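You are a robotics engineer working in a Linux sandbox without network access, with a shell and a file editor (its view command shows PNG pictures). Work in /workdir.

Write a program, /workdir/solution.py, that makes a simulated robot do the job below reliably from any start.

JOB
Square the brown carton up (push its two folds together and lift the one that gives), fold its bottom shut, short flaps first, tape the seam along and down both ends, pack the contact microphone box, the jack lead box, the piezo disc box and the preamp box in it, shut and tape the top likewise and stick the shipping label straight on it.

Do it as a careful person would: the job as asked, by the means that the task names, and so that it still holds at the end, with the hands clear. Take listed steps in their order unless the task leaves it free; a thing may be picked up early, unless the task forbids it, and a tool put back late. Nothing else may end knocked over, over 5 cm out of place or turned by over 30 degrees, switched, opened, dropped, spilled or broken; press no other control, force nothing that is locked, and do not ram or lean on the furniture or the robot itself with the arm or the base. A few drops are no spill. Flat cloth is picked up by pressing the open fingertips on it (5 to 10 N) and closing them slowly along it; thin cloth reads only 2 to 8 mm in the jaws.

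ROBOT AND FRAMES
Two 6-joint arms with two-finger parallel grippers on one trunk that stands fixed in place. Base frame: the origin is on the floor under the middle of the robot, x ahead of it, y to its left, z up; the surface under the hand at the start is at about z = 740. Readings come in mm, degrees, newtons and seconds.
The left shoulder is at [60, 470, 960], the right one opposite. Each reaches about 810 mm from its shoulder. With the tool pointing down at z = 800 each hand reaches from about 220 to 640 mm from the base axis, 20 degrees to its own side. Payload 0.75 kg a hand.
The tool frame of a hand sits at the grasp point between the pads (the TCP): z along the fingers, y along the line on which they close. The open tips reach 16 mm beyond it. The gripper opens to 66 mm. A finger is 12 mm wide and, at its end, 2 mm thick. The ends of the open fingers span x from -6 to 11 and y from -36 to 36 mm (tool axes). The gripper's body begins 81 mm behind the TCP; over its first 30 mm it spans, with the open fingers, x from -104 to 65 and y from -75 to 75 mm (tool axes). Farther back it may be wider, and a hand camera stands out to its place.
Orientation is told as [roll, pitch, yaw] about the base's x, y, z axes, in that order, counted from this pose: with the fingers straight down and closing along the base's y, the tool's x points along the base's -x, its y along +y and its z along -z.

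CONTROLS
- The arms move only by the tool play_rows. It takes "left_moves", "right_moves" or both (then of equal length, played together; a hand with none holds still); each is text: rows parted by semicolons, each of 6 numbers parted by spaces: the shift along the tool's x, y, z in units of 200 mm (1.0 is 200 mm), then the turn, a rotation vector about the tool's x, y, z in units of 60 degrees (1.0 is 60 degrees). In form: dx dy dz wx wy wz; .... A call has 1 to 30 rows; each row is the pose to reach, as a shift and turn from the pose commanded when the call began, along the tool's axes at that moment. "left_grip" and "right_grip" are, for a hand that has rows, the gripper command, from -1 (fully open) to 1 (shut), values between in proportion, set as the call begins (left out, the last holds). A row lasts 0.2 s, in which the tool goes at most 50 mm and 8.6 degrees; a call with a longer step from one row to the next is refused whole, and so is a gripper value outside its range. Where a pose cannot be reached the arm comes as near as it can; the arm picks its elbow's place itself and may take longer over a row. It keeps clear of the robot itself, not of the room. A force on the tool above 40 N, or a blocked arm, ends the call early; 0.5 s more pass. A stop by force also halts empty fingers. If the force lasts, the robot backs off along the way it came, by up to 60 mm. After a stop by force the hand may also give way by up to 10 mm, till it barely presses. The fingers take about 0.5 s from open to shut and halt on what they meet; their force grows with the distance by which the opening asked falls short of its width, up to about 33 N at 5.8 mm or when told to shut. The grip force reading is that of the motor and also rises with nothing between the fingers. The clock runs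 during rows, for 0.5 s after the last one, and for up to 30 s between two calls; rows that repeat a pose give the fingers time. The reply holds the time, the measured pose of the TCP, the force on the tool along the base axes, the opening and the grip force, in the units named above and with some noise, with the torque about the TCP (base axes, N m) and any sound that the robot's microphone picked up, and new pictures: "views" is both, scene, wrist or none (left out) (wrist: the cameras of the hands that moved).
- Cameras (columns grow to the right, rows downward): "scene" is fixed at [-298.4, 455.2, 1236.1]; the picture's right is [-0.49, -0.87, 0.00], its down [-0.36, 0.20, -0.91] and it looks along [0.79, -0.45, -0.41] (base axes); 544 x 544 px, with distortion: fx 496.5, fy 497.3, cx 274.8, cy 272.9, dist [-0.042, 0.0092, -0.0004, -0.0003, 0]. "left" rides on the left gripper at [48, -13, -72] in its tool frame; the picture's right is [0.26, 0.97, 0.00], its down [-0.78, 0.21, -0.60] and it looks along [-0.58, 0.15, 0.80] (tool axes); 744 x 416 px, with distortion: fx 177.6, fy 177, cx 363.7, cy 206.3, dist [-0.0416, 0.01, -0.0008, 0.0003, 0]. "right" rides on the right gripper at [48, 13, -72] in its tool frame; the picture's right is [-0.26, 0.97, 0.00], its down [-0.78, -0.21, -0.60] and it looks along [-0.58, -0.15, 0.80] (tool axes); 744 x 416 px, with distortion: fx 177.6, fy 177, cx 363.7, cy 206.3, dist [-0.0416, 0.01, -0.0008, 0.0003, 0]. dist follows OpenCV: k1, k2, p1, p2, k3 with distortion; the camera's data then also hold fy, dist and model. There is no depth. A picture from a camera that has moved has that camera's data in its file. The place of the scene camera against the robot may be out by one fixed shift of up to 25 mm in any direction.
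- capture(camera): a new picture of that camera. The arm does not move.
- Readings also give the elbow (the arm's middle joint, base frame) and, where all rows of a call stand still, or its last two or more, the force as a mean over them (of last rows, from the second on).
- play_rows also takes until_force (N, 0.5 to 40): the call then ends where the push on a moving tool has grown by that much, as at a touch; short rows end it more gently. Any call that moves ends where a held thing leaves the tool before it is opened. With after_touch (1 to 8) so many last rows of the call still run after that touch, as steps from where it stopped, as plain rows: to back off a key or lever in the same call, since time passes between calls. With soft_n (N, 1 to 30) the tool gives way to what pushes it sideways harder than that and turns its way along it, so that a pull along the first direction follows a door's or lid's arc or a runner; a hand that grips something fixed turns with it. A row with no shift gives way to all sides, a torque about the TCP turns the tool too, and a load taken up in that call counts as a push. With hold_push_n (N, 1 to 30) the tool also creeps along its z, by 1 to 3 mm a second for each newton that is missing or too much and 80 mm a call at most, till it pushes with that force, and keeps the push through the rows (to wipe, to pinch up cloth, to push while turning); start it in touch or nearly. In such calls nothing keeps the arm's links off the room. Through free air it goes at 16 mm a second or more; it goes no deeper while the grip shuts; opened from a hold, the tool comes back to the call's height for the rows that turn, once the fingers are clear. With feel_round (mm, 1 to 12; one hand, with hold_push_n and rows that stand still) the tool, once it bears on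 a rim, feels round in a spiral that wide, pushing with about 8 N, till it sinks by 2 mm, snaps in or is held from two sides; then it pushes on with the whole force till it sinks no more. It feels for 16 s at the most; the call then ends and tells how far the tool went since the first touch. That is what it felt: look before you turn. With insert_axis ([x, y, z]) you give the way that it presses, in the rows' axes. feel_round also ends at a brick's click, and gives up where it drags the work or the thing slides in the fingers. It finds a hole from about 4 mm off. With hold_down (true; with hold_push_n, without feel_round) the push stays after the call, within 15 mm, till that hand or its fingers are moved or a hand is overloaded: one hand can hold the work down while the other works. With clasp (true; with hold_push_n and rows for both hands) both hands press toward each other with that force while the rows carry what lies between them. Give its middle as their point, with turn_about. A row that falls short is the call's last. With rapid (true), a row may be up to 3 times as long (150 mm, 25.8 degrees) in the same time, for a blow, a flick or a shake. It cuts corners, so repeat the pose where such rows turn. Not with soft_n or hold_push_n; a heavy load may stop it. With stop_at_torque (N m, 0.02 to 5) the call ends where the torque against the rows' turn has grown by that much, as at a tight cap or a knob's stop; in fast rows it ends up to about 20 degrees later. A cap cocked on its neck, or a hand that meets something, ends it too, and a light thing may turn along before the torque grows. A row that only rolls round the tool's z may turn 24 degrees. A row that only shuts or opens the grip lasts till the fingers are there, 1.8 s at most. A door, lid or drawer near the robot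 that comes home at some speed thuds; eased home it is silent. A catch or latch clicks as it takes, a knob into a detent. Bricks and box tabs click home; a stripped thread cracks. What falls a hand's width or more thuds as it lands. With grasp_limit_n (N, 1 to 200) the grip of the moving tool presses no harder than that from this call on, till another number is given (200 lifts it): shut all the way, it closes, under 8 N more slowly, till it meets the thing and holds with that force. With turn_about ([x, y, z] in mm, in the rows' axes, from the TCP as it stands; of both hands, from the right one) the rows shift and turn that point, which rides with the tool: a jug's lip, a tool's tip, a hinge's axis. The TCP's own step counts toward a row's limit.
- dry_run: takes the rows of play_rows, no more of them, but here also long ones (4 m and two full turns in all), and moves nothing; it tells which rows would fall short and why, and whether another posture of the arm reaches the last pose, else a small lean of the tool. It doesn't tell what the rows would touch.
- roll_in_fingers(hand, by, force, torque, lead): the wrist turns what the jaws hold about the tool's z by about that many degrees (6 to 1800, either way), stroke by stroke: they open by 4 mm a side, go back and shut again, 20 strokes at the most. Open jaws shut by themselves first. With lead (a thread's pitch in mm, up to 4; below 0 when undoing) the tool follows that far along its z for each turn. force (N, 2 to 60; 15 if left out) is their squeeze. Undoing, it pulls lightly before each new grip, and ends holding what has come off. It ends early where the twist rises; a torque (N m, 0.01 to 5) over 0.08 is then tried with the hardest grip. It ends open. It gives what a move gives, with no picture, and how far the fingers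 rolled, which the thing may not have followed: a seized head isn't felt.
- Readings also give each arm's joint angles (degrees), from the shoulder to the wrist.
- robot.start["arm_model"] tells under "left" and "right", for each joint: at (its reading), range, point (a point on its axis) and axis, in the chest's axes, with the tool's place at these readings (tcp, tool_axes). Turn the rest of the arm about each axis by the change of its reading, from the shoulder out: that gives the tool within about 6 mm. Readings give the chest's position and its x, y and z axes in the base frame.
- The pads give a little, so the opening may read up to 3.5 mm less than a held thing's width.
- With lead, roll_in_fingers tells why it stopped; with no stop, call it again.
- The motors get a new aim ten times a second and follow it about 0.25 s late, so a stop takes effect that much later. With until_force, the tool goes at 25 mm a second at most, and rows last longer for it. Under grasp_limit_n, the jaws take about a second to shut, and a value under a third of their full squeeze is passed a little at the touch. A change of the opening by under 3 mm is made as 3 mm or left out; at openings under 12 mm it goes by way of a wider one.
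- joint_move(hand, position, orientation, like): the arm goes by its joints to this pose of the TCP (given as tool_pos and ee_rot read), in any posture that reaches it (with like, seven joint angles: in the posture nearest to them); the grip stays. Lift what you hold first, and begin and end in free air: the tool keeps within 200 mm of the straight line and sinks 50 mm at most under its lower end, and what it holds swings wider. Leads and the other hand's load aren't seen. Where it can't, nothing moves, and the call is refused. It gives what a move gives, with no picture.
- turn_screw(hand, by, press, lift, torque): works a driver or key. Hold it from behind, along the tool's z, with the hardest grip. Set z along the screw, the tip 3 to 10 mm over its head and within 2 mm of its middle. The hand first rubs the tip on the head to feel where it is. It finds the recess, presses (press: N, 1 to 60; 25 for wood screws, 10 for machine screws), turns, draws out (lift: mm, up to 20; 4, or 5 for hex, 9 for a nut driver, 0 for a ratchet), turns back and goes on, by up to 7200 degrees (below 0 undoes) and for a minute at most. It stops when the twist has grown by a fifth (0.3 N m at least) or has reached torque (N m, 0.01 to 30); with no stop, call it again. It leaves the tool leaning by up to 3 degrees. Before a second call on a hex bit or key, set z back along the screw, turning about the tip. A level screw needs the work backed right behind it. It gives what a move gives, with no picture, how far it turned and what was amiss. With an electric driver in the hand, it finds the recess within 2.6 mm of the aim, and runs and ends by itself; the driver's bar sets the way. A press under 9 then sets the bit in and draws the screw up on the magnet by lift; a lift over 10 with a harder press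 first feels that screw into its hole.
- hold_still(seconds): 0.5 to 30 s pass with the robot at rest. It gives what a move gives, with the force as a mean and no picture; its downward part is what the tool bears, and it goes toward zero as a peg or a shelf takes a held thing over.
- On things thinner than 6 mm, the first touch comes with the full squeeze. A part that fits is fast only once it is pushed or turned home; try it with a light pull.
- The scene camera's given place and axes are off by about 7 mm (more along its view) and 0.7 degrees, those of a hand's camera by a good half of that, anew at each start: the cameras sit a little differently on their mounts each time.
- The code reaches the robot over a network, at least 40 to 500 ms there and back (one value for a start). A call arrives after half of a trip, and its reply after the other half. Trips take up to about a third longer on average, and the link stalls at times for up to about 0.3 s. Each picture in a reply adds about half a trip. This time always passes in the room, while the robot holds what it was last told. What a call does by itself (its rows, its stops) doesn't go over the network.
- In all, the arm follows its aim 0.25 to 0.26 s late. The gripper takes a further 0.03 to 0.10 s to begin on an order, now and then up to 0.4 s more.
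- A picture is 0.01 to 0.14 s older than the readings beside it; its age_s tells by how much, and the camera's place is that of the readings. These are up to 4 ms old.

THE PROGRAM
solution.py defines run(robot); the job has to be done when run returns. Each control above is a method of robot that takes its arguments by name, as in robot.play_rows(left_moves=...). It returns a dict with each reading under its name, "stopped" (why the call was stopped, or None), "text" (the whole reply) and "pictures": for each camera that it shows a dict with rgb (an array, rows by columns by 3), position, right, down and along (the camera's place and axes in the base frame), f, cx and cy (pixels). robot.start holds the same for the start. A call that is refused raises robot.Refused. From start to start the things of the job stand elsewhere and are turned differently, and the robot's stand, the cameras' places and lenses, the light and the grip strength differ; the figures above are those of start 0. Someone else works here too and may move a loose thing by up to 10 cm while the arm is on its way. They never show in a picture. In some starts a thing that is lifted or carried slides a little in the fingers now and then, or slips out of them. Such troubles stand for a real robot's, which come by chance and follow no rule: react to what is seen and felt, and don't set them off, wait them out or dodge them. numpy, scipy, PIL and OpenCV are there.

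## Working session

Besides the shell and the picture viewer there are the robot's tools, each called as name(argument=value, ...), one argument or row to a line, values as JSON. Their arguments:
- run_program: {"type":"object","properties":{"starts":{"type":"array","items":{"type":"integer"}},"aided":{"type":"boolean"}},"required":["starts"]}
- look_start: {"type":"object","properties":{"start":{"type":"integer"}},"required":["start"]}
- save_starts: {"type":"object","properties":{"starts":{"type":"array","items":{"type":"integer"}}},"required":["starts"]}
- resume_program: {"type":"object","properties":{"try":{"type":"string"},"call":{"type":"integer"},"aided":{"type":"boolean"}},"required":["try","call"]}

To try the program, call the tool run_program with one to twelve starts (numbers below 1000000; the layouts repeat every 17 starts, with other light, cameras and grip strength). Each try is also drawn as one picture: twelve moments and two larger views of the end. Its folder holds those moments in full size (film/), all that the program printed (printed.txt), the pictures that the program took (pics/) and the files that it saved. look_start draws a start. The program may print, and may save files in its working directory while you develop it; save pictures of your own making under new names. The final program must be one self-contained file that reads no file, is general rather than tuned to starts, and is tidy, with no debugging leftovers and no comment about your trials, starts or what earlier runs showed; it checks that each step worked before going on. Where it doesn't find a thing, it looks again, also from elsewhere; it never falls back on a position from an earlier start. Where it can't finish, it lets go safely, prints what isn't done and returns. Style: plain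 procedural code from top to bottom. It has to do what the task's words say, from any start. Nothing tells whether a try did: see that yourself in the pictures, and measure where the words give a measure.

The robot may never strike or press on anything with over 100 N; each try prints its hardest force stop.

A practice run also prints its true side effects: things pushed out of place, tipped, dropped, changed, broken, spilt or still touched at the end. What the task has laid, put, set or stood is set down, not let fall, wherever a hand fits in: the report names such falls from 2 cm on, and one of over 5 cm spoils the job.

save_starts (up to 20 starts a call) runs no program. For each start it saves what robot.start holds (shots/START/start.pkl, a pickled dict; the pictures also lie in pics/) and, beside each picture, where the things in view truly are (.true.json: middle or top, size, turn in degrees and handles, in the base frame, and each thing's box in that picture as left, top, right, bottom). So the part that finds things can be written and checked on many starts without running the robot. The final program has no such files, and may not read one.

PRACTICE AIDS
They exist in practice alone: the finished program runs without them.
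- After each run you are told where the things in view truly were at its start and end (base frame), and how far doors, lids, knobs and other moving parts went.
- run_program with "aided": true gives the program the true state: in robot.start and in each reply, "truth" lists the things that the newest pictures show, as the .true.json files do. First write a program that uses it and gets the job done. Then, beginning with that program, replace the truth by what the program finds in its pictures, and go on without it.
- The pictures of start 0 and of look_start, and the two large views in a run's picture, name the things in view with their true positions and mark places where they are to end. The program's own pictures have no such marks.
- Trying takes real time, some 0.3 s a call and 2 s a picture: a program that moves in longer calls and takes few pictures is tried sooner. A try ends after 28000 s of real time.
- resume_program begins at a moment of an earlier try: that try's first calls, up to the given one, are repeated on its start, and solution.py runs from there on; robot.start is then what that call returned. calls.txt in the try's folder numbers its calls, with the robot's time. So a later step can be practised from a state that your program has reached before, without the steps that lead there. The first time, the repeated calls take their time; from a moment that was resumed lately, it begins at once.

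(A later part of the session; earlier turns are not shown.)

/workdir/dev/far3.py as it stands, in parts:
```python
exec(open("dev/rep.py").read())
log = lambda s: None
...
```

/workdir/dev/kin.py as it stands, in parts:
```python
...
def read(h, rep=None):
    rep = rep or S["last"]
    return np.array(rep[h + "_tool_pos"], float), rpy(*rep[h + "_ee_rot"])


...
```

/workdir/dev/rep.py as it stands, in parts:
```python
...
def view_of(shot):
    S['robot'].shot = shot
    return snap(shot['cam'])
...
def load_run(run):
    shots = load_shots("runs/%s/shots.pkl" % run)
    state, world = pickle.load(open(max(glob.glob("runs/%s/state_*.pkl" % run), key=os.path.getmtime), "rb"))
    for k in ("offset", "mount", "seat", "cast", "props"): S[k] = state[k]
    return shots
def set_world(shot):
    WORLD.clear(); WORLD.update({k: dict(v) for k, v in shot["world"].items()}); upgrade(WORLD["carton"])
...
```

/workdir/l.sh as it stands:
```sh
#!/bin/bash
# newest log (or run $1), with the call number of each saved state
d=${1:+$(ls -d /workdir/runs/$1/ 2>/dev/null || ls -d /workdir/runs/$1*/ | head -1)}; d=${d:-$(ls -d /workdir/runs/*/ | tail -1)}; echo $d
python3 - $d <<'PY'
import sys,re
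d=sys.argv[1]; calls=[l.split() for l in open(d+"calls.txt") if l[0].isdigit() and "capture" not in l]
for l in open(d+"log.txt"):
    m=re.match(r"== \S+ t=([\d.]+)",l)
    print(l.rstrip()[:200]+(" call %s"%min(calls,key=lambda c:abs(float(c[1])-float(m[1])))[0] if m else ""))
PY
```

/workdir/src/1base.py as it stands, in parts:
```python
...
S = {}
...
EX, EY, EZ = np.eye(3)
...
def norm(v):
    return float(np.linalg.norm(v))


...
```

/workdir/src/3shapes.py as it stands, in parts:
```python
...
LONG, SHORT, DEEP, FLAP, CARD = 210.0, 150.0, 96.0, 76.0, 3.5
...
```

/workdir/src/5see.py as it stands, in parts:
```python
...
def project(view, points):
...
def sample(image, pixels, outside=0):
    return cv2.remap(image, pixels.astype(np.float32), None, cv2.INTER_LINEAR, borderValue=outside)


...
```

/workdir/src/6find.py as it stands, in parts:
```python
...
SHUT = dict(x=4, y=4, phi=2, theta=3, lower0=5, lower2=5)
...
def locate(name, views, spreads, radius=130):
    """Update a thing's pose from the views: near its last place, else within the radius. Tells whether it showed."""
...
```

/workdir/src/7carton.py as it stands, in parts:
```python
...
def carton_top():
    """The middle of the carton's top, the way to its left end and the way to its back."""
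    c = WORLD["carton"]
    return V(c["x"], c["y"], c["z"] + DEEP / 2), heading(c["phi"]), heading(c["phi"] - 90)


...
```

```bash
cd /workdir && ./l.sh 108_start239 | awk '/== s4/,/== s5/' | grep -v "^ *-[0-9]* *-\?[0-9]* -[0-9]* read" | grep -v "^ *120 " | cut -c1-175 | head -120
```

```text
== s4 t=243.8 call 121
room 55
  see#54 carton 0.93 [383,-45,865] phi 139 th 88 -7/96/2/98 || [388,-40,864] yaw -40 tilt 90 phi 140 th 87 b -6/95/0/94 t 1/?/1/?
     late [('l', -13)]
     late [('l', -11)]
     late [('l', 7)]
     late [('l', 7)]
     late [('l', 6)]
     late [('l', 6)]
     late [('l', 5)]
long t=290.0 | l [354,-18,930] off [2,5,-2] F [3,-3,12] w 65.5 | r [311,-161,975] off [1,1,-2] F [5,5,0] w 66.0
  see#56 carton 0.93 [381,-41,866] phi 142 th 92 90/92/90/92 || [386,-36,864] yaw -38 tilt 90 phi 142 th 92 b 90/92/90/90 t 4/-1/?/?
== shut t=290.0 call 157
  see#58 gun 0.88 [432,-339,769] phi 10
tilt 2 -1 slack 12
  see#60 gun 0.85 [431,-339,769] phi 10 tilt 0 || err [-5, -4, 0] yaw 0 tilt 0
gun t=308.3 | r [436,-339,762] off [0,-1,0] F [-1,0,3] w 21.9
  see#62 gun 0.81* [0,1,-1] phi -1 tilt 26 || err [-5, -4, -2] yaw -4 tilt 28
== gun t=312.3 call 172
  see#63 carton 0.89 [383,-38,866] phi 142 th 93 90/92/90/92 || [386,-36,864] yaw -38 tilt 90 phi 142 th 92 b 90/92/90/90 t ?/-1/?/?
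  see#65 gun 0.72* [1,-0,3] phi 0 tilt 91 || err [-4, -7, -3] yaw 40 tilt 92
cant 0 grasp [ 6.4 -0.1 -6.8] [124.8  33.9 137. ]
  see#66 carton 0.88 [383,-36,866] phi 141 th 93 90/92/90/92 || [386,-35,864] yaw -38 tilt 90 phi 143 th 92 b 90/92/90/90 t ?/-1/?/?
  see#68 gun 0.74* [1,0,-0] phi 0 tilt 90 || err [-3, -5, -2] yaw 40 tilt 90
cant 2 grasp [ 7.1 -0.1 -5.7] [126.2  33.9 137.6]
behind t=371.3 | l [407,20,929] off [-2,-3,2] F [3,-1,21] w 65.8
  see#69 carton 0.89 [382,-38,866] phi 141 th 93 90/92/90/92 || [384,-38,864] yaw -38 tilt 90 phi 143 th 92 b 90/92/90/90 t 2/?/?/?
     5  14 -12 read [6,-1,7] F [-3,10,7] w 21.9 true [8,0,11] lean -12 tip -0 c [-1,1] L[1,3,-2] r
    40  14  -5 read [38,-2,7] F [-1,-2,1] w 22.1 true [42,-2,11] lean -5 tip 0 c [-1,2] L[0,3,-2] r
    70  14  12 read [65,2,9] F [-3,-7,3] w 21.9 true [65,0,12] lean 14 tip 0 c [-1,6] L[0,3,-2] rr
  see#70 carton 0.86 [385,-38,866] phi 141 th 93 90/92/90/92 || [388,-32,864] yaw -38 tilt 90 phi 143 th 92 b 90/92/90/90 t 6/?/?/?
    92  14  28 read [87,1,9] F [-7,-9,-1] w 21.9 true [86,0,11] lean 30 tip 0 c [1,7] L[0,3,-2] r
   108  13  40 read [118,-1,-1] F [-8,-10,-8] w 21.9 true [116,-3,3] lean 40 tip -0 c [1,7] L[0,3,-2]
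   118  -3  48 read [120,2,-11] F [-12,-13,-8] w 21.9 true [121,0,-10] lean 47 tip -1 c [1,7] L[0,3,-2]
   122  -8  53 read [119,5,-16] F [-8,-11,-5] w 21.9 true [122,0,-15] lean 52 tip -1 c [1,9] L[0,3,-2]
  see#71 carton 0.83 [386,-35,866] phi 142 th 92 90/92/90/92 || [390,-29,864] yaw -38 tilt 90 phi 142 th 92 b 90/92/90/91 t 9/?/?/?
   122 -50  36 read [111,-3,-51] F [10,14,-3] w 22.8 true [126,0,-58] lean 31 tip -1 c [1,21] L[-1,1,1]
   150 -40  32 read [163,-2,-41] F [-9,-11,-8] w 22.5 true [177,3,-45] lean 26 tip -3 c [1,21] L[0,0,1]
   150  39  15 read [156,-2,36] F [3,7,-5] w 22.5 true [169,4,37] lean 11 tip -3 c [1,21] L[0,0,1]
== taped t=416.8 call 265
laid back t=437.5 | r [429,-340,762] off [1,1,3] F [-4,-2,11] w 21.9
  see#74 carton 0.85 [385,-34,866] phi 142 th 92 87/92/76/92 || [390,-30,864] yaw -38 tilt 90 phi 143 th 92 b 90/92/90/91 t 8/-1/-0/1
  see#76 carton 0.81 [386,-35,866] phi 142 th 93 87/92/76/92 || [390,-30,864] yaw -38 tilt 90 phi 143 th 92 b 90/92/90/91 t 8/-1/?/?
== shut+ t=468.0 call 289
  see#78 gun 0.89 [427,-341,769] phi 9
tilt 0 -1 slack 12
  see#80 gun 0.86 [427,-341,769] phi 9 tilt 0 || err [-5, -5, 0] yaw -0 tilt 0
gun t=486.5 | r [430,-340,761] off [-1,0,-1] F [-5,-2,6] w 21.9
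  see#82 gun 0.79* [2,0,-0] phi -1 tilt 24 || err [-6, -4, -2] yaw -5 tilt 25
== gun+ t=490.5 call 303
  see#83 carton 0.88 [387,-33,866] phi 142 th 93 87/92/76/92 || [390,-30,864] yaw -38 tilt 90 phi 143 th 92 b 90/92/90/? t 9/-1/?/?
  see#85 gun 0.70* [1,-1,1] phi 0 tilt 92 || err [-4, -6, -2] yaw 44 tilt 93
cant 2 grasp [ 7.6  0.2 -5.5] [128.   33.7 136.8]
  see#86 carton 0.88 [387,-32,866] phi 142 th 93 87/92/76/92 || [390,-29,864] yaw -38 tilt 90 phi 142 th 92 b 90/92/90/91 t ?/-1/?/?
  see#88 gun 0.76* [1,0,0] phi 0 tilt 92 || err [-4, -5, -2] yaw 47 tilt 93
cant 2 grasp [ 8.4  0.2 -4.6] [129.4  33.7 137.1]
behind t=549.1 | l [414,31,928] off [1,0,1] F [3,-2,19] w 65.8
  see#89 carton 0.89 [388,-32,866] phi 142 th 93 87/92/76/92 || [392,-28,864] yaw -38 tilt 90 th 92 b 90/92/90/? t 10/-1/?/1
     5  14 -12 read [8,0,7] F [-4,10,6] w 21.9 true [10,5,10] lean -12 tip -2 c [0,16] L[0,-1,1] r
    40  14  -5 read [41,-1,7] F [-1,9,6] w 21.9 true [43,5,10] lean -5 tip -2 c [0,16] L[0,-1,1]
    70  14  12 read [65,0,7] F [-4,-8,2] w 21.9 true [65,-1,10] lean 14 tip 0 c [0,16] L[0,-1,1]
  see#90 carton 0.84 [396,-20,866] phi 142 th 93 87/92/76/92 || [399,-18,862] yaw -38 tilt 91 th 92 b 90/92/90/? t 19/-1/?/1
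    92  14  28 read [85,1,6] F [-7,-11,-4] w 21.9 true [85,-3,9] lean 30 tip 1 c [-1,3] L[0,-1,1] snap, rr
   108  13  40 read [118,0,2] F [-11,-14,-9] w 21.9 true [118,-4,5] lean 39 tip -0 c [-2,3] L[0,-1,1]
   118  -3  48 read [119,4,-9] F [-14,-14,-9] w 21.9 true [120,-2,-7] lean 47 tip 0 c [-2,3] L[0,0,1]
   122  -8  53 read [117,5,-14] F [-11,-12,-8] w 21.9 true [119,-2,-12] lean 52 tip -0 c [-2,3] L[0,0,1]
  see#91 carton 0.84 [396,-16,866] phi 142 th 93 87/92/76/92 || [400,-18,862] yaw -38 tilt 91 th 92 b 90/?/90/? t 19/-1/?/1
   122 -50  36 read [109,-8,-56] F [11,15,-3] w 22.5 true [122,-11,-60] lean 33 tip -1 c [-4,-1] L[0,0,1]
   150 -40  32 read [162,-5,-40] F [-9,-12,-8] w 22.5 true [175,-7,-43] lean 27 tip -3 c [-4,-1] L[0,0,1]
   150  39  15 read [155,-5,30] F [2,2,-9] w 22.3 true [166,-4,30] lean 11 tip -3 c [-4,-1] L[0,0,1] snap
== taped+ t=588.3 call 385
laid back t=608.9 | r [428,-340,761] off [1,0,2] F [-2,-2,7] w 21.9
  see#94 carton 0.87 [387,-35,866] phi 142 th 93 87/92/72/92 || [390,-30,864] yaw -37 tilt 90 phi 143 th 92 b 90/92/90/91 t 8/-1/-1/1
  see#96 carton 0.80 [386,-36,866] phi 142 th 93 87/92/72/92 || [390,-30,864] yaw -37 tilt 90 phi 143 th 92 b 90/92/90/91 t 8/-1/?/?
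== shut++ t=635.1 call 406
  see#98 gun 0.86 [429,-340,769] phi 9
tilt 0 -1 slack 11
  see#100 gun 0.84 [428,-340,769] phi 9 tilt 0 || err [-5, -4, 0] yaw -0 tilt 0
gun t=652.7 | r [432,-340,762] off [-1,0,0] F [-1,-1,3] w 21.9
  see#102 gun 0.78* [0,1,-0] phi -1 tilt 25 || err [-5, -4, -2] yaw -5 tilt 26
== gun++ t=656.8 call 419
  see#103 carton 0.88 [387,-34,866] phi 142 th 93 87/92/72/92 || [390,-30,864] yaw -37 tilt 90 phi 143 th 92 b 90/92/90/? t 9/-1/?/?
  see#105 gun 0.70* [0,-0,2] phi 0 tilt 93 || err [-4, -8, -3] yaw 44 tilt 93
cant 2 grasp [ 6.7 -0.3 -7.8] [125.8  34.3 135.3]
  see#106 carton 0.88 [387,-33,866] phi 142 th 93 87/92/72/92 || [390,-29,864] yaw -37 tilt 90 phi 142 th 92 b 90/92/90/91 t ?/-1/?/?
  see#108 gun 0.74* [2,0,-0] phi 0 tilt 92 || err [-4, -6, -2] yaw 46 tilt 92
cant 2 grasp [ 8.  -0.3 -6.1] [128.2  34.3 136.1]
behind t=716.1 | l [415,28,928] off [1,-2,1] F [-4,3,20] w 65.8
  see#109 carton 0.90 [389,-31,866] phi 142 th 93 87/92/72/92 || [392,-26,864] yaw -37 tilt 90 th 92 b 90/92/90/? t 12/-1/?/1
     5  14 -12 read [7,-1,3] F [-3,10,7] w 22.3 true [15,-3,9] lean -14 tip 1 c [0,15] L[1,0,2]
    40  14  -5 read [40,-2,4] F [-2,3,5] w 22.3 true [48,-6,9] lean -7 tip 1 c [0,15] L[1,0,1]
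    70  14  12 read [66,1,6] F [-3,-8,6] w 21.9 true [64,-3,10] lean 15 tip 1 c [0,15] L[1,0,1]
  see#110 carton 0.86 [395,-20,866] phi 142 th 93 87/92/72/92 || [398,-18,862] yaw -37 tilt 91 th 92 b 90/92/90/? t 19/-1/?/1
    92  14  28 read [81,1,5] F [-6,-9,-1] w 21.9 true [82,-12,9] lean 31 tip 4 c [-1,3] L[1,0,1] snap
   108  13  40 read [120,1,-4] F [-11,-13,-8] w 21.9 true [121,-16,0] lean 39 tip 3 c [-1,3] L[1,1,1]
   118  -3  48 read [120,4,-14] F [-13,-15,-8] w 21.9 true [121,-10,-10] lean 48 tip 2 c [-1,3] L[1,1,1]
   122  -8  53 read [116,6,-17] F [-10,-11,-6] w 21.9 true [119,-9,-14] lean 53 tip 1 c [-1,3] L[0,1,2]
  see#111 carton 0.84 [396,-16,866] phi 142 th 93 87/92/72/92 || [400,-18,862] yaw -37 tilt 91 th 92 b 90/92/90/? t 19/-1/?/1
   122 -50  36 read [118,-26,-73] F [12,12,-3] w 22.5 true [129,-39,-74] lean 33 tip 3 c [-4,-1] L[1,-1,1]
   150 -40  32 read [143,-29,-74] F [-9,-12,-6] w 22.5 true [155,-39,-74] lean 30 tip 4 c [-4,-1] L[1,-1,1]
  FAILED the tape gun is held up
== taped++ t=766.5 call 513
laid back t=791.3 | r [429,-340,761] off [1,0,3] F [-4,-2,10] w 21.9
  see#114 carton 0.88 [386,-34,866] phi 142 th 92 87/92/78/92 || [390,-30,864] yaw -37 tilt 90 phi 143 th 92 b 90/92/90/91 t 8/-1/-1/1
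  see#116 carton 0.81 [386,-36,866] phi 142 th 93 87/92/78/92 || [390,-30,864] yaw -37 tilt 90 phi 143 th 92 b 90/92/90/91 t 8/-1/?/?
== shut+++ t=818.4 call 538
  see#118 gun 0.86 [427,-341,769] phi 9
tilt 0 -1 slack 11
  see#120 gun 0.86 [426,-342,769] phi 9 tilt 0 || err [-6, -4, 0] yaw -0 tilt 0
gun t=837.0 | r [430,-342,762] off [0,-1,0] F [-1,0,2] w 21.9
  see#122 gun 0.78* [0,1,-0] phi -1 tilt 24 || err [-6, -5, -2] yaw -4 tilt 26
== gun+++ t=841.2 call 552
  see#123 carton 0.88 [387,-33,866] phi 142 th 93 87/92/78/92 || [390,-30,864] yaw -37 tilt 90 phi 143 th 92 b 90/92/90/? t 9/-1/?/?
  see#125 gun 0.69* [0,-0,2] phi 0 tilt 92 || err [-4, -6, -3] yaw 43 tilt 93
cant 2 grasp [ 6.6 -0.3 -7.7] [125.5  34.3 135.5]
  see#126 carton 0.86 [388,-32,866] phi 142 th 93 87/92/78/92 || [391,-29,864] yaw -37 tilt 90 phi 143 th 92 b 90/92/90/91 t ?/-1/?/?
   !! 875.9 stopped in row 2 (left hand): the force on the tool passed its limit at 40 N (the readings are from after the stop); the commanded
  see#128 gun 0.70* [2,0,1] phi 0 tilt 91 || err [-4, -6, -1] yaw 41 tilt 91
cant 2 grasp [ 8.2 -0.3 -7.1] [127.9  34.3 135.6]
behind t=896.7 | l [413,31,926] off [0,0,0] F [1,0,22] w 65.8
```

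```bash
cd /workdir && for r in 108_start244 105_start22 105_start26 107_start212 108_start242 108_start241; do echo $r; awk '/== gun t/,/== taped t/' runs/$r/log.txt | grep "see#.*carton" | cut -c1-150; done; ls runs/108_start244/see_0[67]*
```

```text
108_start244
  see#63 carton 0.97 [386,-35,867] phi 144 th 91 90/92/90/92 || [388,-34,864] yaw -37 tilt 90 phi 143 th 92 b 90/90/90/90 t ?/-1/?/?
  see#66 carton 0.94 [387,-35,867] phi 144 th 91 90/92/90/92 || [388,-33,864] yaw -37 tilt 90 phi 143 th 92 b 90/90/90/90 t ?/-1/?/?
  see#69 carton 0.96 [382,-37,867] phi 144 th 92 90/92/90/92 || [384,-38,864] yaw -37 tilt 90 phi 143 th 92 b 90/90/90/90 t 0/?/?/?
  see#70 carton 0.95 [388,-33,867] phi 144 th 92 90/92/90/92 || [388,-32,864] yaw -37 tilt 90 phi 143 th 92 b 90/90/90/90 t 6/?/?/?
  see#71 carton 0.71 [394,-24,867] phi 148 th 89 90/92/90/92 || [400,-16,862] yaw -37 tilt 91 phi 143 th 92 b 90/90/90/90 t 19/?/?/?
105_start22
  see#75 carton 0.88 [387,-33,867] phi 143 th 93 90/92/90/92 || [389,-32,864] yaw -36 tilt 90 phi 144 th 92 b 90/94/90/93 t ?/-1/?/?
  see#78 carton 0.90 [387,-32,867] phi 143 th 93 90/92/90/92 || [389,-32,864] yaw -36 tilt 90 phi 144 th 92 b 90/94/90/93 t ?/-1/?/?
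  see#81 carton 0.71 [385,-32,867] phi 143 th 94 90/92/90/92 || [386,-33,864] yaw -36 tilt 90 phi 144 th 92 b 90/94/90/93 t 4/?/?/?
  see#82 carton 0.73 [386,-32,867] phi 144 th 93 90/92/90/92 || [388,-30,864] yaw -36 tilt 90 phi 144 th 92 b 90/94/90/93 t 7/?/?/?
  see#83 carton 0.73 [396,-27,867] phi 144 th 88 90/92/90/92 || [399,-16,862] yaw -36 tilt 91 phi 144 th 92 b 90/95/90/93 t 19/?/?/?
105_start26
  see#63 carton 0.92 [391,-30,866] phi 143 th 92 90/92/90/92 || [390,-32,864] yaw -37 tilt 90 phi 143 th 92 b 90/92/90/91 t ?/-1/?/?
  see#66 carton 0.92 [392,-28,866] phi 143 th 92 90/92/90/92 || [390,-32,864] yaw -37 tilt 90 phi 143 th 92 b 90/92/90/91 t ?/-1/-2/?
  see#69 carton 0.90 [389,-30,866] phi 143 th 92 90/92/90/92 || [388,-34,864] yaw -37 tilt 90 phi 143 th 92 b 90/92/90/91 t 5/-1/?/?
  see#70 carton 0.89 [392,-29,866] phi 143 th 92 90/92/90/92 || [390,-30,864] yaw -37 tilt 90 phi 143 th 92 b 90/92/90/91 t 9/-1/?/?
  see#71 carton 0.88 [399,-18,866] phi 144 th 91 90/92/90/92 || [400,-17,862] yaw -37 tilt 91 phi 143 th 92 b 90/92/90/91 t 19/-1/?/?
107_start212
  see#63 carton 0.90 [384,-29,866] phi 142 th 92 90/92/90/92 || [381,-35,864] yaw -38 tilt 90 phi 142 th 92 b 90/93/90/93 t ?/-1/?/?
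  see#66 carton 0.90 [383,-28,866] phi 142 th 92 90/92/90/92 || [381,-35,864] yaw -38 tilt 90 phi 142 th 92 b 90/93/90/93 t ?/-1/?/?
  see#69 carton 0.87 [381,-30,866] phi 142 th 93 90/92/90/92 || [378,-37,864] yaw -38 tilt 90 phi 142 th 92 b 90/93/90/93 t 4/-1/?/?
  see#70 carton 0.87 [383,-29,866] phi 142 th 91 90/92/90/92 || [381,-34,864] yaw -38 tilt 90 phi 142 th 92 b 90/93/90/93 t 7/-1/?/?
  see#71 carton 0.78 [393,-17,866] phi 142 th 90 90/92/90/92 || [392,-20,862] yaw -38 tilt 91 phi 142 th 92 b 90/93/90/93 t 19/-1/?/?
108_start242
  see#69 carton 0.91 [379,-34,866] phi 143 th 92 90/92/90/92 || [378,-38,864] yaw -37 tilt 90 phi 143 th 92 b 90/91/90/90 t ?/-1/?/?
  see#74 carton 0.91 [379,-33,866] phi 143 th 92 90/92/90/92 || [378,-37,864] yaw -37 tilt 90 phi 143 th 92 b 90/91/90/90 t ?/-1/?/?
  see#77 carton 0.83 [379,-33,866] phi 143 th 93 90/92/90/92 || [378,-37,864] yaw -37 tilt 90 phi 143 th 92 b 90/91/90/90 t 4/?/?/?
  see#78 carton 0.90 [385,-28,866] phi 143 th 93 90/92/90/92 || [384,-30,863] yaw -37 tilt 90 phi 143 th 92 b 90/91/90/90 t 10/?/?/?
  see#79 carton 0.90 [386,-21,866] phi 143 th 92 90/92/90/92 || [386,-26,863] yaw -37 tilt 91 phi 143 th 92 b 90/91/90/91 t 14/?/?/?
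108_start241
  see#63 carton 0.85 [381,-39,868] phi 144 th 91 90/92/90/92 || [384,-34,864] yaw -37 tilt 90 phi 143 th 92 b 90/91/90/90 t ?/-1/?/?
  see#66 carton 0.92 [381,-39,868] phi 144 th 91 90/92/90/92 || [384,-34,864] yaw -37 tilt 90 phi 143 th 92 b 90/91/90/90 t ?/-1/?/?
  see#69 carton 0.62 [380,-41,868] phi 144 th 92 90/92/90/92 || [382,-36,864] yaw -37 tilt 90 phi 143 th 91 b 90/91/90/91 t 3/?/?/?
  see#70 carton 0.64 [381,-42,868] phi 144 th 92 90/92/90/92 || [382,-35,864] yaw -37 tilt 90 phi 143 th 91 b 90/91/90/91 t 4/?/?/?
  see#71 carton 0.67 [382,-41,868] phi 144 th 92 90/92/90/92 || [383,-34,864] yaw -37 tilt 90 phi 143 th 91 b 90/91/90/91 t 4/?/?/?
runs/108_start244/see_063_car.jpg
runs/108_start244/see_066_car.jpg
runs/108_start244/see_068_gun.jpg
runs/108_start244/see_069_car.jpg
runs/108_start244/see_070_car.jpg
runs/108_start244/see_071_car.jpg
runs/108_start244/see_074_car.jpg
runs/108_start244/see_076_car.jpg
```

```bash
cd /workdir && cat > dev/tails2.py <<'E'
exec(open("dev/rep.py").read())
log = lambda s: None
def report(*a): pass
def keep_shot(*a): pass
def one(d):
    run=d[5:]; out=[]
    T=open(d+"/log.txt").read()
    ns=[int(n) for n in re.findall(r"see#(\d+) carton.*\n  tails",T)]
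    if not ns: return []
    shots=load_run(run); S["blind"]=[]
    for n in ns:
        set_world(shots[n-1]); views=[view_of(s) for s in shots[n-3:n]]
        locate("carton",views,SHUT)
        top,u,v=carton_top(); line="%s %3d"%(run[4:],n)
        for view,end in zip(views,(1,-1)):
            across, down = np.meshgrid(np.arange(-44, 45, 2), np.arange(6, 78, 1))
            wall = top + end * (LONG / 2 + CARD) * u + across[..., None] * v - down[..., None] * EZ
            shades = np.log(sample(view["rgb"], project(view, wall)) + 1)
            tint = shades - shades[..., 1:2]
            line+=" |"
            for b in range(0,72,8):
                t,a=tint[b:b+8],across[b:b+8]
                line+=" %3.0f"%(100*norm(np.median(t[np.abs(a)<16],axis=0)-np.median(t[np.abs(a)>30],axis=0)))
        out.append(line)
    return out
from multiprocessing import Pool
with Pool(4) as p:
    for o in p.map(one, sorted(d for r in sys.argv[1:] for d in glob.glob("runs/%s_*"%r))): print("\n".join(o))
E
nproc; time python3 dev/tails2.py 105 107 108
```

```text
2
start18  77 |  91  86  87  79  76  77  69   5   1 |  35  28  25  23  22  21  22  17   2
start18 178 |  63  62  58  58  59  60  59  57  57 |  30  27  26  24  24  23  21  19  17
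start19  85 |  78  75  74  73  72  71  67   2   1 |  11   8   9   9   9   9   9   6   1
start19 180 |  65  60  57  53  54  57  58  57  57 |  17  14  12  12  12  12  11  10   9
start20  83 |  83  79  77  75  73  73  56   1   1 |  14  11  11  10  11  11  10   4   0
start20 170 |  56  52  50  50  40  36  33  33  30 |  17  15  12  13  11  11  11   8   7
start21  79 |  72  70  67  64  63  61  41   1   1 |   7   6   6   7   8   8   9   4   0
start21 172 |  52  48  46  46  45  41  39  37  34 |  11   9   9   9   9   9   8   9   9
start22 129 |  83  77  76  74  71  68  56   2   1 |   8   9   9  10  10  10   9   4   0
start22 222 |  49  46  43  39  33  30  30  28  26 |  15  13  12  11  11  11  10   9   8
start26  77 |  86  81  78  77  74  71  47   0   1 |   7   7   9   9   9   9   8   3   0
start26 170 |  57  53  52  51  43  39  36  34  30 |  12  11  10   9  10  10   9   9   9
start30  77 |  80  77  75  75  73  68  62   2   1 |  20  18  16  15  15  14  14   5   0
start30 170 |  64  58  55  54  40  35  33  30  28 |  18  14  12  12  11  10   8   7   8
start31  77 |  82  79  74  71  70  66  59   2   0 |   9   7   8   7   8   9   9   5   0
start31 176 |  49  45  41  38  27  22  22  21  21 |  13  11  10   9   9  10  10   8   8
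start40  77 |  82  79  78  75  74  72  56   1   1 |   8   9  10  11  10  10   9   3   0
start40 170 |  57  50  49  46  39  33  31  28  26 |  11  10   9   9   9   9   8   9   9
start41  77 |  61  59  57  56  56  55  24   1   1 |  54  50  46  44  43  41  39  15   1
start41 170 |  46  45  44  43  43  41  41  41  41 |  46  42  40  38  36  34  31  28  25
start42  77 |  79  75  71  67  63  62  55   1   0 |  10   7   9   8   9   9   7   5   0
start42 164 |  58  55  53  50  43  35  33  29  26 |  12  10  10   9   9   9  10  10   9
start45  77 |  75  72  71  70  71  71  56   1   0 |  50  44  40  39  36  35  32   6   1
start45 168 |  61  58  55  53  42  39  36  35  32 |  37  34  31  30  28  27  24  21  19
start212  77 |  73  71  69  68  67  63  32   0   0 |  24  21  20  19  19  18  17   6   2
start212 170 |  58  55  52  49  38  34  31  29  28 |  24  20  19  18  16  14  13  11  10
start215  77 |  77  73  73  73  68  66  46   1   1 |  15  10   9   8   9   8   9   5   1
start215 170 |  52  46  45  44  32  30  28  26  24 |  17  14  13  11  11  11  10  11   9
start216  83 |  75  73  72  69  70  69  67   3   0 |  44  38  35  33  32  31  31  14   0
start216 180 |  52  49  45  45  35  31  29  27  27 |  36  33  31  29  29  26  23  21  17
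start217  97 |  83  82  79  79  77  76  68   1   0 |   9   9  10  11  10  10   7   4   1
start217 184 |  56  53  50  49  39  31  30  26  24 |  11  10  10   8   9   9   9   8  11
start218  77 |  76  73  72  68  67  66  61   3   0 |  11   7   7   8   7   8   8   7   1
start218 190 |  42  39  38  36  37  37  36  35  33 |  14  12  11  11  11  11  10   9   9
start219  77 |  70  65  64  62  62  60  51   1   1 |  37  30  26  24  23  21  22  16   1
start219 164 |  55  49  48  45  37  32  30  29  28 |  29  25  23  21  20  19  17  14  13
start220  89 |  73  71  70  69  65  67  59   2   1 |  33  30  28  26  25  23  22   5   0
start220 182 |  60  60  56  56  54  52  52  52  50 |  29  26  24  23  21  19  17  15  14
start232  83 |  80  80  80  77  76  76  66   1   1 |  22  13  11  11  10  10  11   6   1
start232 176 |  53  46  43  37  34  34  33  32  30 |  19  17  16  15  15  15  13  12  10
start233  77 |  79  77  73  69  65  62  40   0   0 |  10   8   8   8   8   9   8   2   1
start233 170 |   1   1   1   1  34  35  32  29  27 |  12  10  10   9  10  10   9   9   9
start233 173 |   0   1   0   1  10  12  10  10   9 |  12  10   9   9  10   9   9   9  10
start233 196 |  49  47  46  44  37  34  32  29  27 |  12  10   9  10  10   9   9   9  10
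start234  77 |  87  84  83  84  83  82  53   0   0 |  35  29  26  25  24  23  23  11   1
start234 180 |  56  53  51  49  43  35  34  31  29 |  34  31  28  26  23  23  21  19  17
start235  85 |  88  85  83  80  78  77  71   1   0 |  17  12  13  13  12  13  12   7   2
start235 172 |  51  46  43  42  35  30  28  27  25 |  13  12  10  10  10   9   9   8   8

start237  95 |  74  73  69  66  65  63  47   0   0 |  29  28  26  25  24  23  22   3   1
start237 268 |  56  52  50  50  53  57  55  56  56 |  20  15  12  12  11  11   9   8   8
start238  77 |  86  82  78  76  74  73  60   1   0 |  13  12  11  11  11  11  12   4   1
start238 164 |  58  53  49  47  41  37  35  34  31 |  16  14  13  12  12  12  11  10   9
start239 156 |  74  70  68  65  63  61  55   2   0 |  29  24  20  18  17  15  17   6   0
start239 249 |  46  44  43  42  44  44  44  43  42 |  24  21  20  18  16  16  15  13  12
start240  77 |  81  78  77  77  75  75  72   2   0 |  31  23  21  19  19  17  18  13   1
start240 172 |  60  57  57  57  56  57  55  55  53 |  26  23  21  19  18  16  15  13  12
start241  77 |  78  76  75  73  70  69  63   0   0 |  18  13  12  12  12  12  12  10   0
start241 190 |  38  35  33  30  39  41  41  42  41 |  18  16  14  13  13  13  13  11   9
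start242  85 |  88  84  82  81  80  78  47   0   1 |  26  20  19  18  18  17  18   8   0
start242 178 |  56  55  52  49  38  33  33  29  29 |  25  22  19  18  17  15  13  11  10
start243  77 |  79  74  68  67  64  63  44   0   1 |  11   7   7   8   8   9   8   4   1
start243 164 |  42  38  37  36  32  30  29  27  26 |  11   9   9   9   9   8   9   8   9
start244 159 |  73  72  72  71  70  70  61   1   0 |  27  17  15  13  14  14  15  10   0
start244 282 |  49  46  43  39  38  34  34  31  28 |  25  22  21  19  18  17  16  14  11
real	0m38.707s
user	1m12.501s
sys	0m3.323s
```

```bash
cd /workdir && wc -l src/* && cat src/8tape.py
```

```text
   126 src/1base.py
   280 src/2arm.py
    98 src/3shapes.py
   155 src/4route.py
   229 src/5see.py
   229 src/6find.py
   269 src/7carton.py
   235 src/8tape.py
   172 src/90pack.py
    94 src/91label.py
   204 src/92run.py
   209 src/dbg.py
  2300 total
# ---------------------------------------------------------------- taping

GUN_IN_HAND = dict(x=5, y=1, z=3, phi=1.5, roll=1.5, pitch=4)
GUN_ON_SEAM = dict(x=1, z=1, pitch=3)
TAIL = 50


def on_handle(gun, along=4, up=0, lean=32, tilt=0):
    """The tool's pose for a grip on the gun's handle, leaning along it and tilted across it."""
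    p, R = pose_of(gun)
    return p + R @ V(along, 0, up - 7), R @ spin(tilt * EX) @ frame(V(sind(lean), 0, -cosd(lean)), np.sign(lean) * EX)


def drag_gun():
    """Drag the gun out of a tight spot by a part of its handle that lies free, to its first place or a roomy one next to that."""
    gun = WORLD["gun"]
    first = S["origin"]["gun"][1] if "gun" in S["origin"] else gun
    place = max((dict(first, y=first["y"] + shift) for shift in (0, 15, -15, 30, -30, 45, -45)),
                key=lambda place: min(finger_room(on_handle(place), 54, "gun"), 12))
    along = max(range(-96, 1, 12), key=lambda along: min(finger_room(on_handle(gun, along, 0, -5), 38, "gun"), 12) + along / 50)
    path = [on_handle(spot, along, up, -5) for spot, up in ((gun, 85), (gun, 30), (gun, 0), (place, 1), (place, 85))]
    log("  DRAG along %d" % along)  #dbg
    if not reach_for("gun", FLAT, {"right": path}, 38):
        return
    if go({"right": path[1]}, 12) and settle(["right"]) and go({"right": path[2]}, 6):
        grip(["right"], 0, 4)
        show("drag", ["right"])  #dbg
        if holds("right", 22) and go({"right": path[3]}, 5):
            gun.update(place)
    grip(["right"], 38)
    withdraw(["right"], 85 * EZ)


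def take_gun():
    """Grip the gun's handle next to the roll and lift it. Tells whether it sits well in the jaws.

    Its weight may turn it in the jaws till its tail rests on the hand.
    """
    gun = find("gun", FLAT, ["right"])
    if finger_room(on_handle(gun), 54, "gun") < 6:
        drag_gun()
        return False

    def poses(tilt, side):
        return [on_handle(gun, up=up, tilt=side * (tilt + up / 8)) for up in (70, 0, 150)]

    tilt, side = max(((tilt, side) for tilt in (0, 2, 4, 6, 8) for side in (-1, 1)),
                     key=lambda choice: min(slack("right", poses(*choice)), 11) - choice[0] / 4)
    near, grasp, above = poses(tilt, side)
    log("tilt %d %d slack %.0f" % (tilt, side, slack("right", poses(tilt, side))))  #dbg
    if not reach_for("gun", FLAT, {"right": [near, grasp, above]}, 54):
        return False
    if go({"right": grasp}, 14) and settle(["right"]):
        grip(["right"], 0, 4)
    show("gun", ["right"])  #dbg
    if not holds("right", 22):
        grip(["right"], 54)
        go({"right": near})
        return False
    hanging = frame(V(sind(41), 0, -cosd(41)), EX).T
    take("right", "gun", (grasp, above), (hanging @ V(-1, 0, 8), hanging))
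    go({"right": above}, 10)
    look_in_hand("right", "gun", GUN_IN_HAND, ("right", "scene"))
    if norm(S["grasp"]["right"][0] - hanging @ V(-1, 0, 8)) < 10:
        return True
    log("  SLID %s" % S["grasp"]["right"][0].round())  #dbg
    lay_back("right")
    return False


def tape_seam(press):
    """Roll the tape up the right end, along the seam and down the left end, and cut it there. The left hand holds the carton.

    Tells whether the tape was heard to run off in one piece.
    """
    top, u, v = carton_top()
    wall, lid, cant, rest = LONG / 2 + CARD + 12, CARD / 2 + 12, 0, opening("right")

    def poses(along, height, lean, forward=0, down=0):
        top, u, v = carton_top()
        R = frame(-v, -EZ * cosd(lean) - u * sind(lean)) @ about_y(cant)
        roller = top + along * u + height * EZ - 0.25 * min(forward, 0) * v
        return {"left": aim("left"), "right": bring("right", (roller - R @ ROLLER, R))}

    def choose_cant(keys):
        """Cant the roller as far as the arm's reach demands."""
        nonlocal cant
        for cant in range(0, 16, 2):
            plan = trace("right", paths_of(poses, keys)["right"])
            if plan and min(q[2] for q in plan) > 34:
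                return

    def pushes(along, height, lean, forward, down):
        return {"left": -(12 + press + min(abs(forward), 4) - down / 2) * EZ, "right": forward * u - down * EZ}

    def roll(keys, normal=None, n=5):
        for key in keys:
            glide(poses, [course[-1], key], n, pushes)
            course.append(key)
            true_roller("%4.0f %3.0f %3.0f" % key[:3], *carton_top()[:2])  #dbg
            if norm(lag("right")) > 40 or not -3 < opening("right") - rest < 4.5:
                raise Failed("the tape gun is held up")
            if normal is not None:
                correct("right", normal)
            if norm(lag("left")[:2]) > 4:
                correct("left", EZ)

    def pried():
        """By how much the push on the roller forces the jaws apart. The roller then trails the hand's reading."""
        return np.clip(opening("right") - rest, 0, 2)

    def reached():
        return touch_point("right") @ u - 8 * pried()

    course = [(-wall - 30, 25, -32, 0, 0)]
    outline = course + [(-wall - 22, -TAIL, -40), (-wall, lid, -20), (0, lid, -12), (wall, lid, 45), (wall, -TAIL, 57), (wall, -TAIL, 30)]
    look_at_seam()
    for _ in range(2):
        choose_cant(outline)
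        reach({"right": paths_of(poses, outline)["right"]})
        settle(["right"])
        if not look_in_hand("right", "gun", GUN_IN_HAND, ("right", "scene")):
            raise Failed("the tape gun is not to be seen in the hand")
        log("cant %d grasp %s %s" % (cant, S["grasp"]["right"][0].round(1), S["contact"]["right"].round(1)))  #dbg
        if angle_between(poses(*course[0])["right"][1], aim("right")[1]) < 4:
            break
    roll([(-wall - 22, -TAIL, -40, 0, 0)], ZERO, 9)
    look_at_seam()
    rest = opening("right")
    roll([(-wall - 10, -TAIL, -40, 0, 0)], ZERO, 3)
    S["heard"] = ""
    for force in press + np.arange(4):
        roll([(-wall, -TAIL, -40, force, 0)], u)
        if rips() or pried() > 0.5:
            break
    felt = reached()
    roll([(-wall, -32, -38, force, -2)], u)
    S["heard"] = ""
    roll([(-wall, -12, -30, force, -2), (-wall, -6, -26, 4, -2)], u)
    along, height = 4 - wall, lid - 5
    for step in range(18):
        last = reached()
        roll([(along, height, -21, 2, -1)], n=3 if step else 5)
        if reached() - felt > 18:
            break
        if pried() > 0.45 and height < lid + 10:
            height += 3.5
        else:
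            along, height = along + 3, min(height, lid) + (2 if reached() - last < 1.5 else 0.5)
    else:
        raise Failed("the tape gun does not get over the carton's edge")
    roll([(max(along + 4, -103), lid, -20, 1.5, 3)], n=3)
    roll([(-80, lid, -18, 1, press)], EZ)
    look_in_hand("right", "gun", GUN_ON_SEAM, ("right", "scene"))
    choose_cant(outline[3:])
    log("cant %d grasp %s %s" % (cant, S["grasp"]["right"][0].round(1), S["contact"]["right"].round(1)))  #dbg
    roll([(-55, lid, -16, 1, press + 1), (-30, lid, -15, 1, press + 1)], EZ)
    hold_from_behind(top, u, v)
    look_at_seam()
    roll([(5, lid, -12, 1, press + 1), (40, lid, -5, 1, press + 2), (70, lid, 12, 1, press + 1)], EZ, 7)
    look_at_seam()
    roll([(92, lid, 28, 0, press - 1)], EZ, 7)
    felt = touch_point("right")
    roll([(wall - 12, lid - 1, 40, 0, 3)], n=4)
    for more in range(0, 30, 3):
        roll([(wall - 3 + more, -3, 48, -1, 1)], n=3 if more else 5)
        if (felt - touch_point("right"))[2] > 13:
            break
    else:
        raise Failed("the tape gun does not get over the carton's edge")
    roll([(wall + 1, -8, 53, -3, 1)], n=4)
    look_at_seam()
    choose_cant(outline[5:])
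    whole, S["heard"] = rips() > 5 and "snap" not in S["heard"], ""
    force = press + 1.5
    for heights in ((-12, -22, -32, -41, -TAIL), (-32, -14, -23, -32, -41, -TAIL)):
        for height in heights:
            roll([(wall, height, 57, -force, 1)], u, 4)
            force += rips() < 1 + (height < -30) and force < press + 5
        if rips() > 1:
            break
    whole &= rips() > 1
    roll([(wall, -TAIL, 46, -press / 2, 0), (wall + 2, -TAIL, 36, -press / 2, 0)], u)
    roll([(wall + 30, -TAIL + 10, 32, 0, 0), (wall + 30, lid + 25, 15, 0, 0)], ZERO, 7)
    return whole


def rips():
    """How often the tape was heard to run off its roll; it does so about every 25 mm."""
    return S["heard"].count("rip")


def look_at_seam():
    locate("carton", [snap("scene")], SHUT, 0)


def hold_from_behind(top, u, v):
    """Move the left hand from the seam to the back flap, where it keeps the carton from sliding."""
    back = about_z(16) @ v
    side = tip(top + 15 * u + 55 * v + 4 * EZ, frame(-back * sind(56) - EZ * cosd(56), back))
    now = aim("left")
    S["push"]["left"] = ZERO
    go({"left": shifted(now, 20 * u + 25 * EZ)}, 8)
    go({"left": shifted(now, 60 * u + 50 * v + 45 * EZ)}, 18)
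    go({"left": shifted(side, 25 * EZ + 10 * v)}, 18)
    settle(["left"])
    hold_down(side, 14)
    show("behind", ["left"])  #dbg


def tail_shows(view, end):
    """Whether the tape runs down an end of the carton (1: left, -1: right): the wall's middle then differs in colour from its sides."""
    top, u, v = carton_top()
    across, down = np.meshgrid(np.arange(-44, 45, 2), np.arange(12, 32, 2))
    wall = top + end * (LONG / 2 + CARD) * u + across[..., None] * v - down[..., None] * EZ
    shades = np.log(sample(view["rgb"], project(view, wall)) + 1)
    tint = shades - shades[..., 1:2]
    contrast = norm(np.median(tint[np.abs(across) < 16], axis=0) - np.median(tint[np.abs(across) > 30], axis=0))
    log("  tails %d %.2f" % (end, contrast))  #dbg
    return contrast > 0.035


def tails_show():
    """Look at both ends of the carton, from a second side if need be. Tells whether the tape runs down both."""
    unseen = HANDS
    for standpoints in (dict(left=(200, 0, 40), right=(200, 75, 35)), dict(left=(200, 35, 52), right=(200, 40, 52))):
        top, u, v = carton_top()
        turn_to({h: (top + SIDE[h] * LONG / 2 * u - 40 * EZ, *standpoints[h]) for h in unseen[::-1]})
        views = {h: snap(h) for h in HANDS}
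        locate("carton", [*views.values(), snap("scene")], SHUT)
        unseen = [h for h in unseen if not tail_shows(views[h], SIDE[h])]
        ends_draw(views)  #dbg
        if not unseen:
            return True
    return False
```

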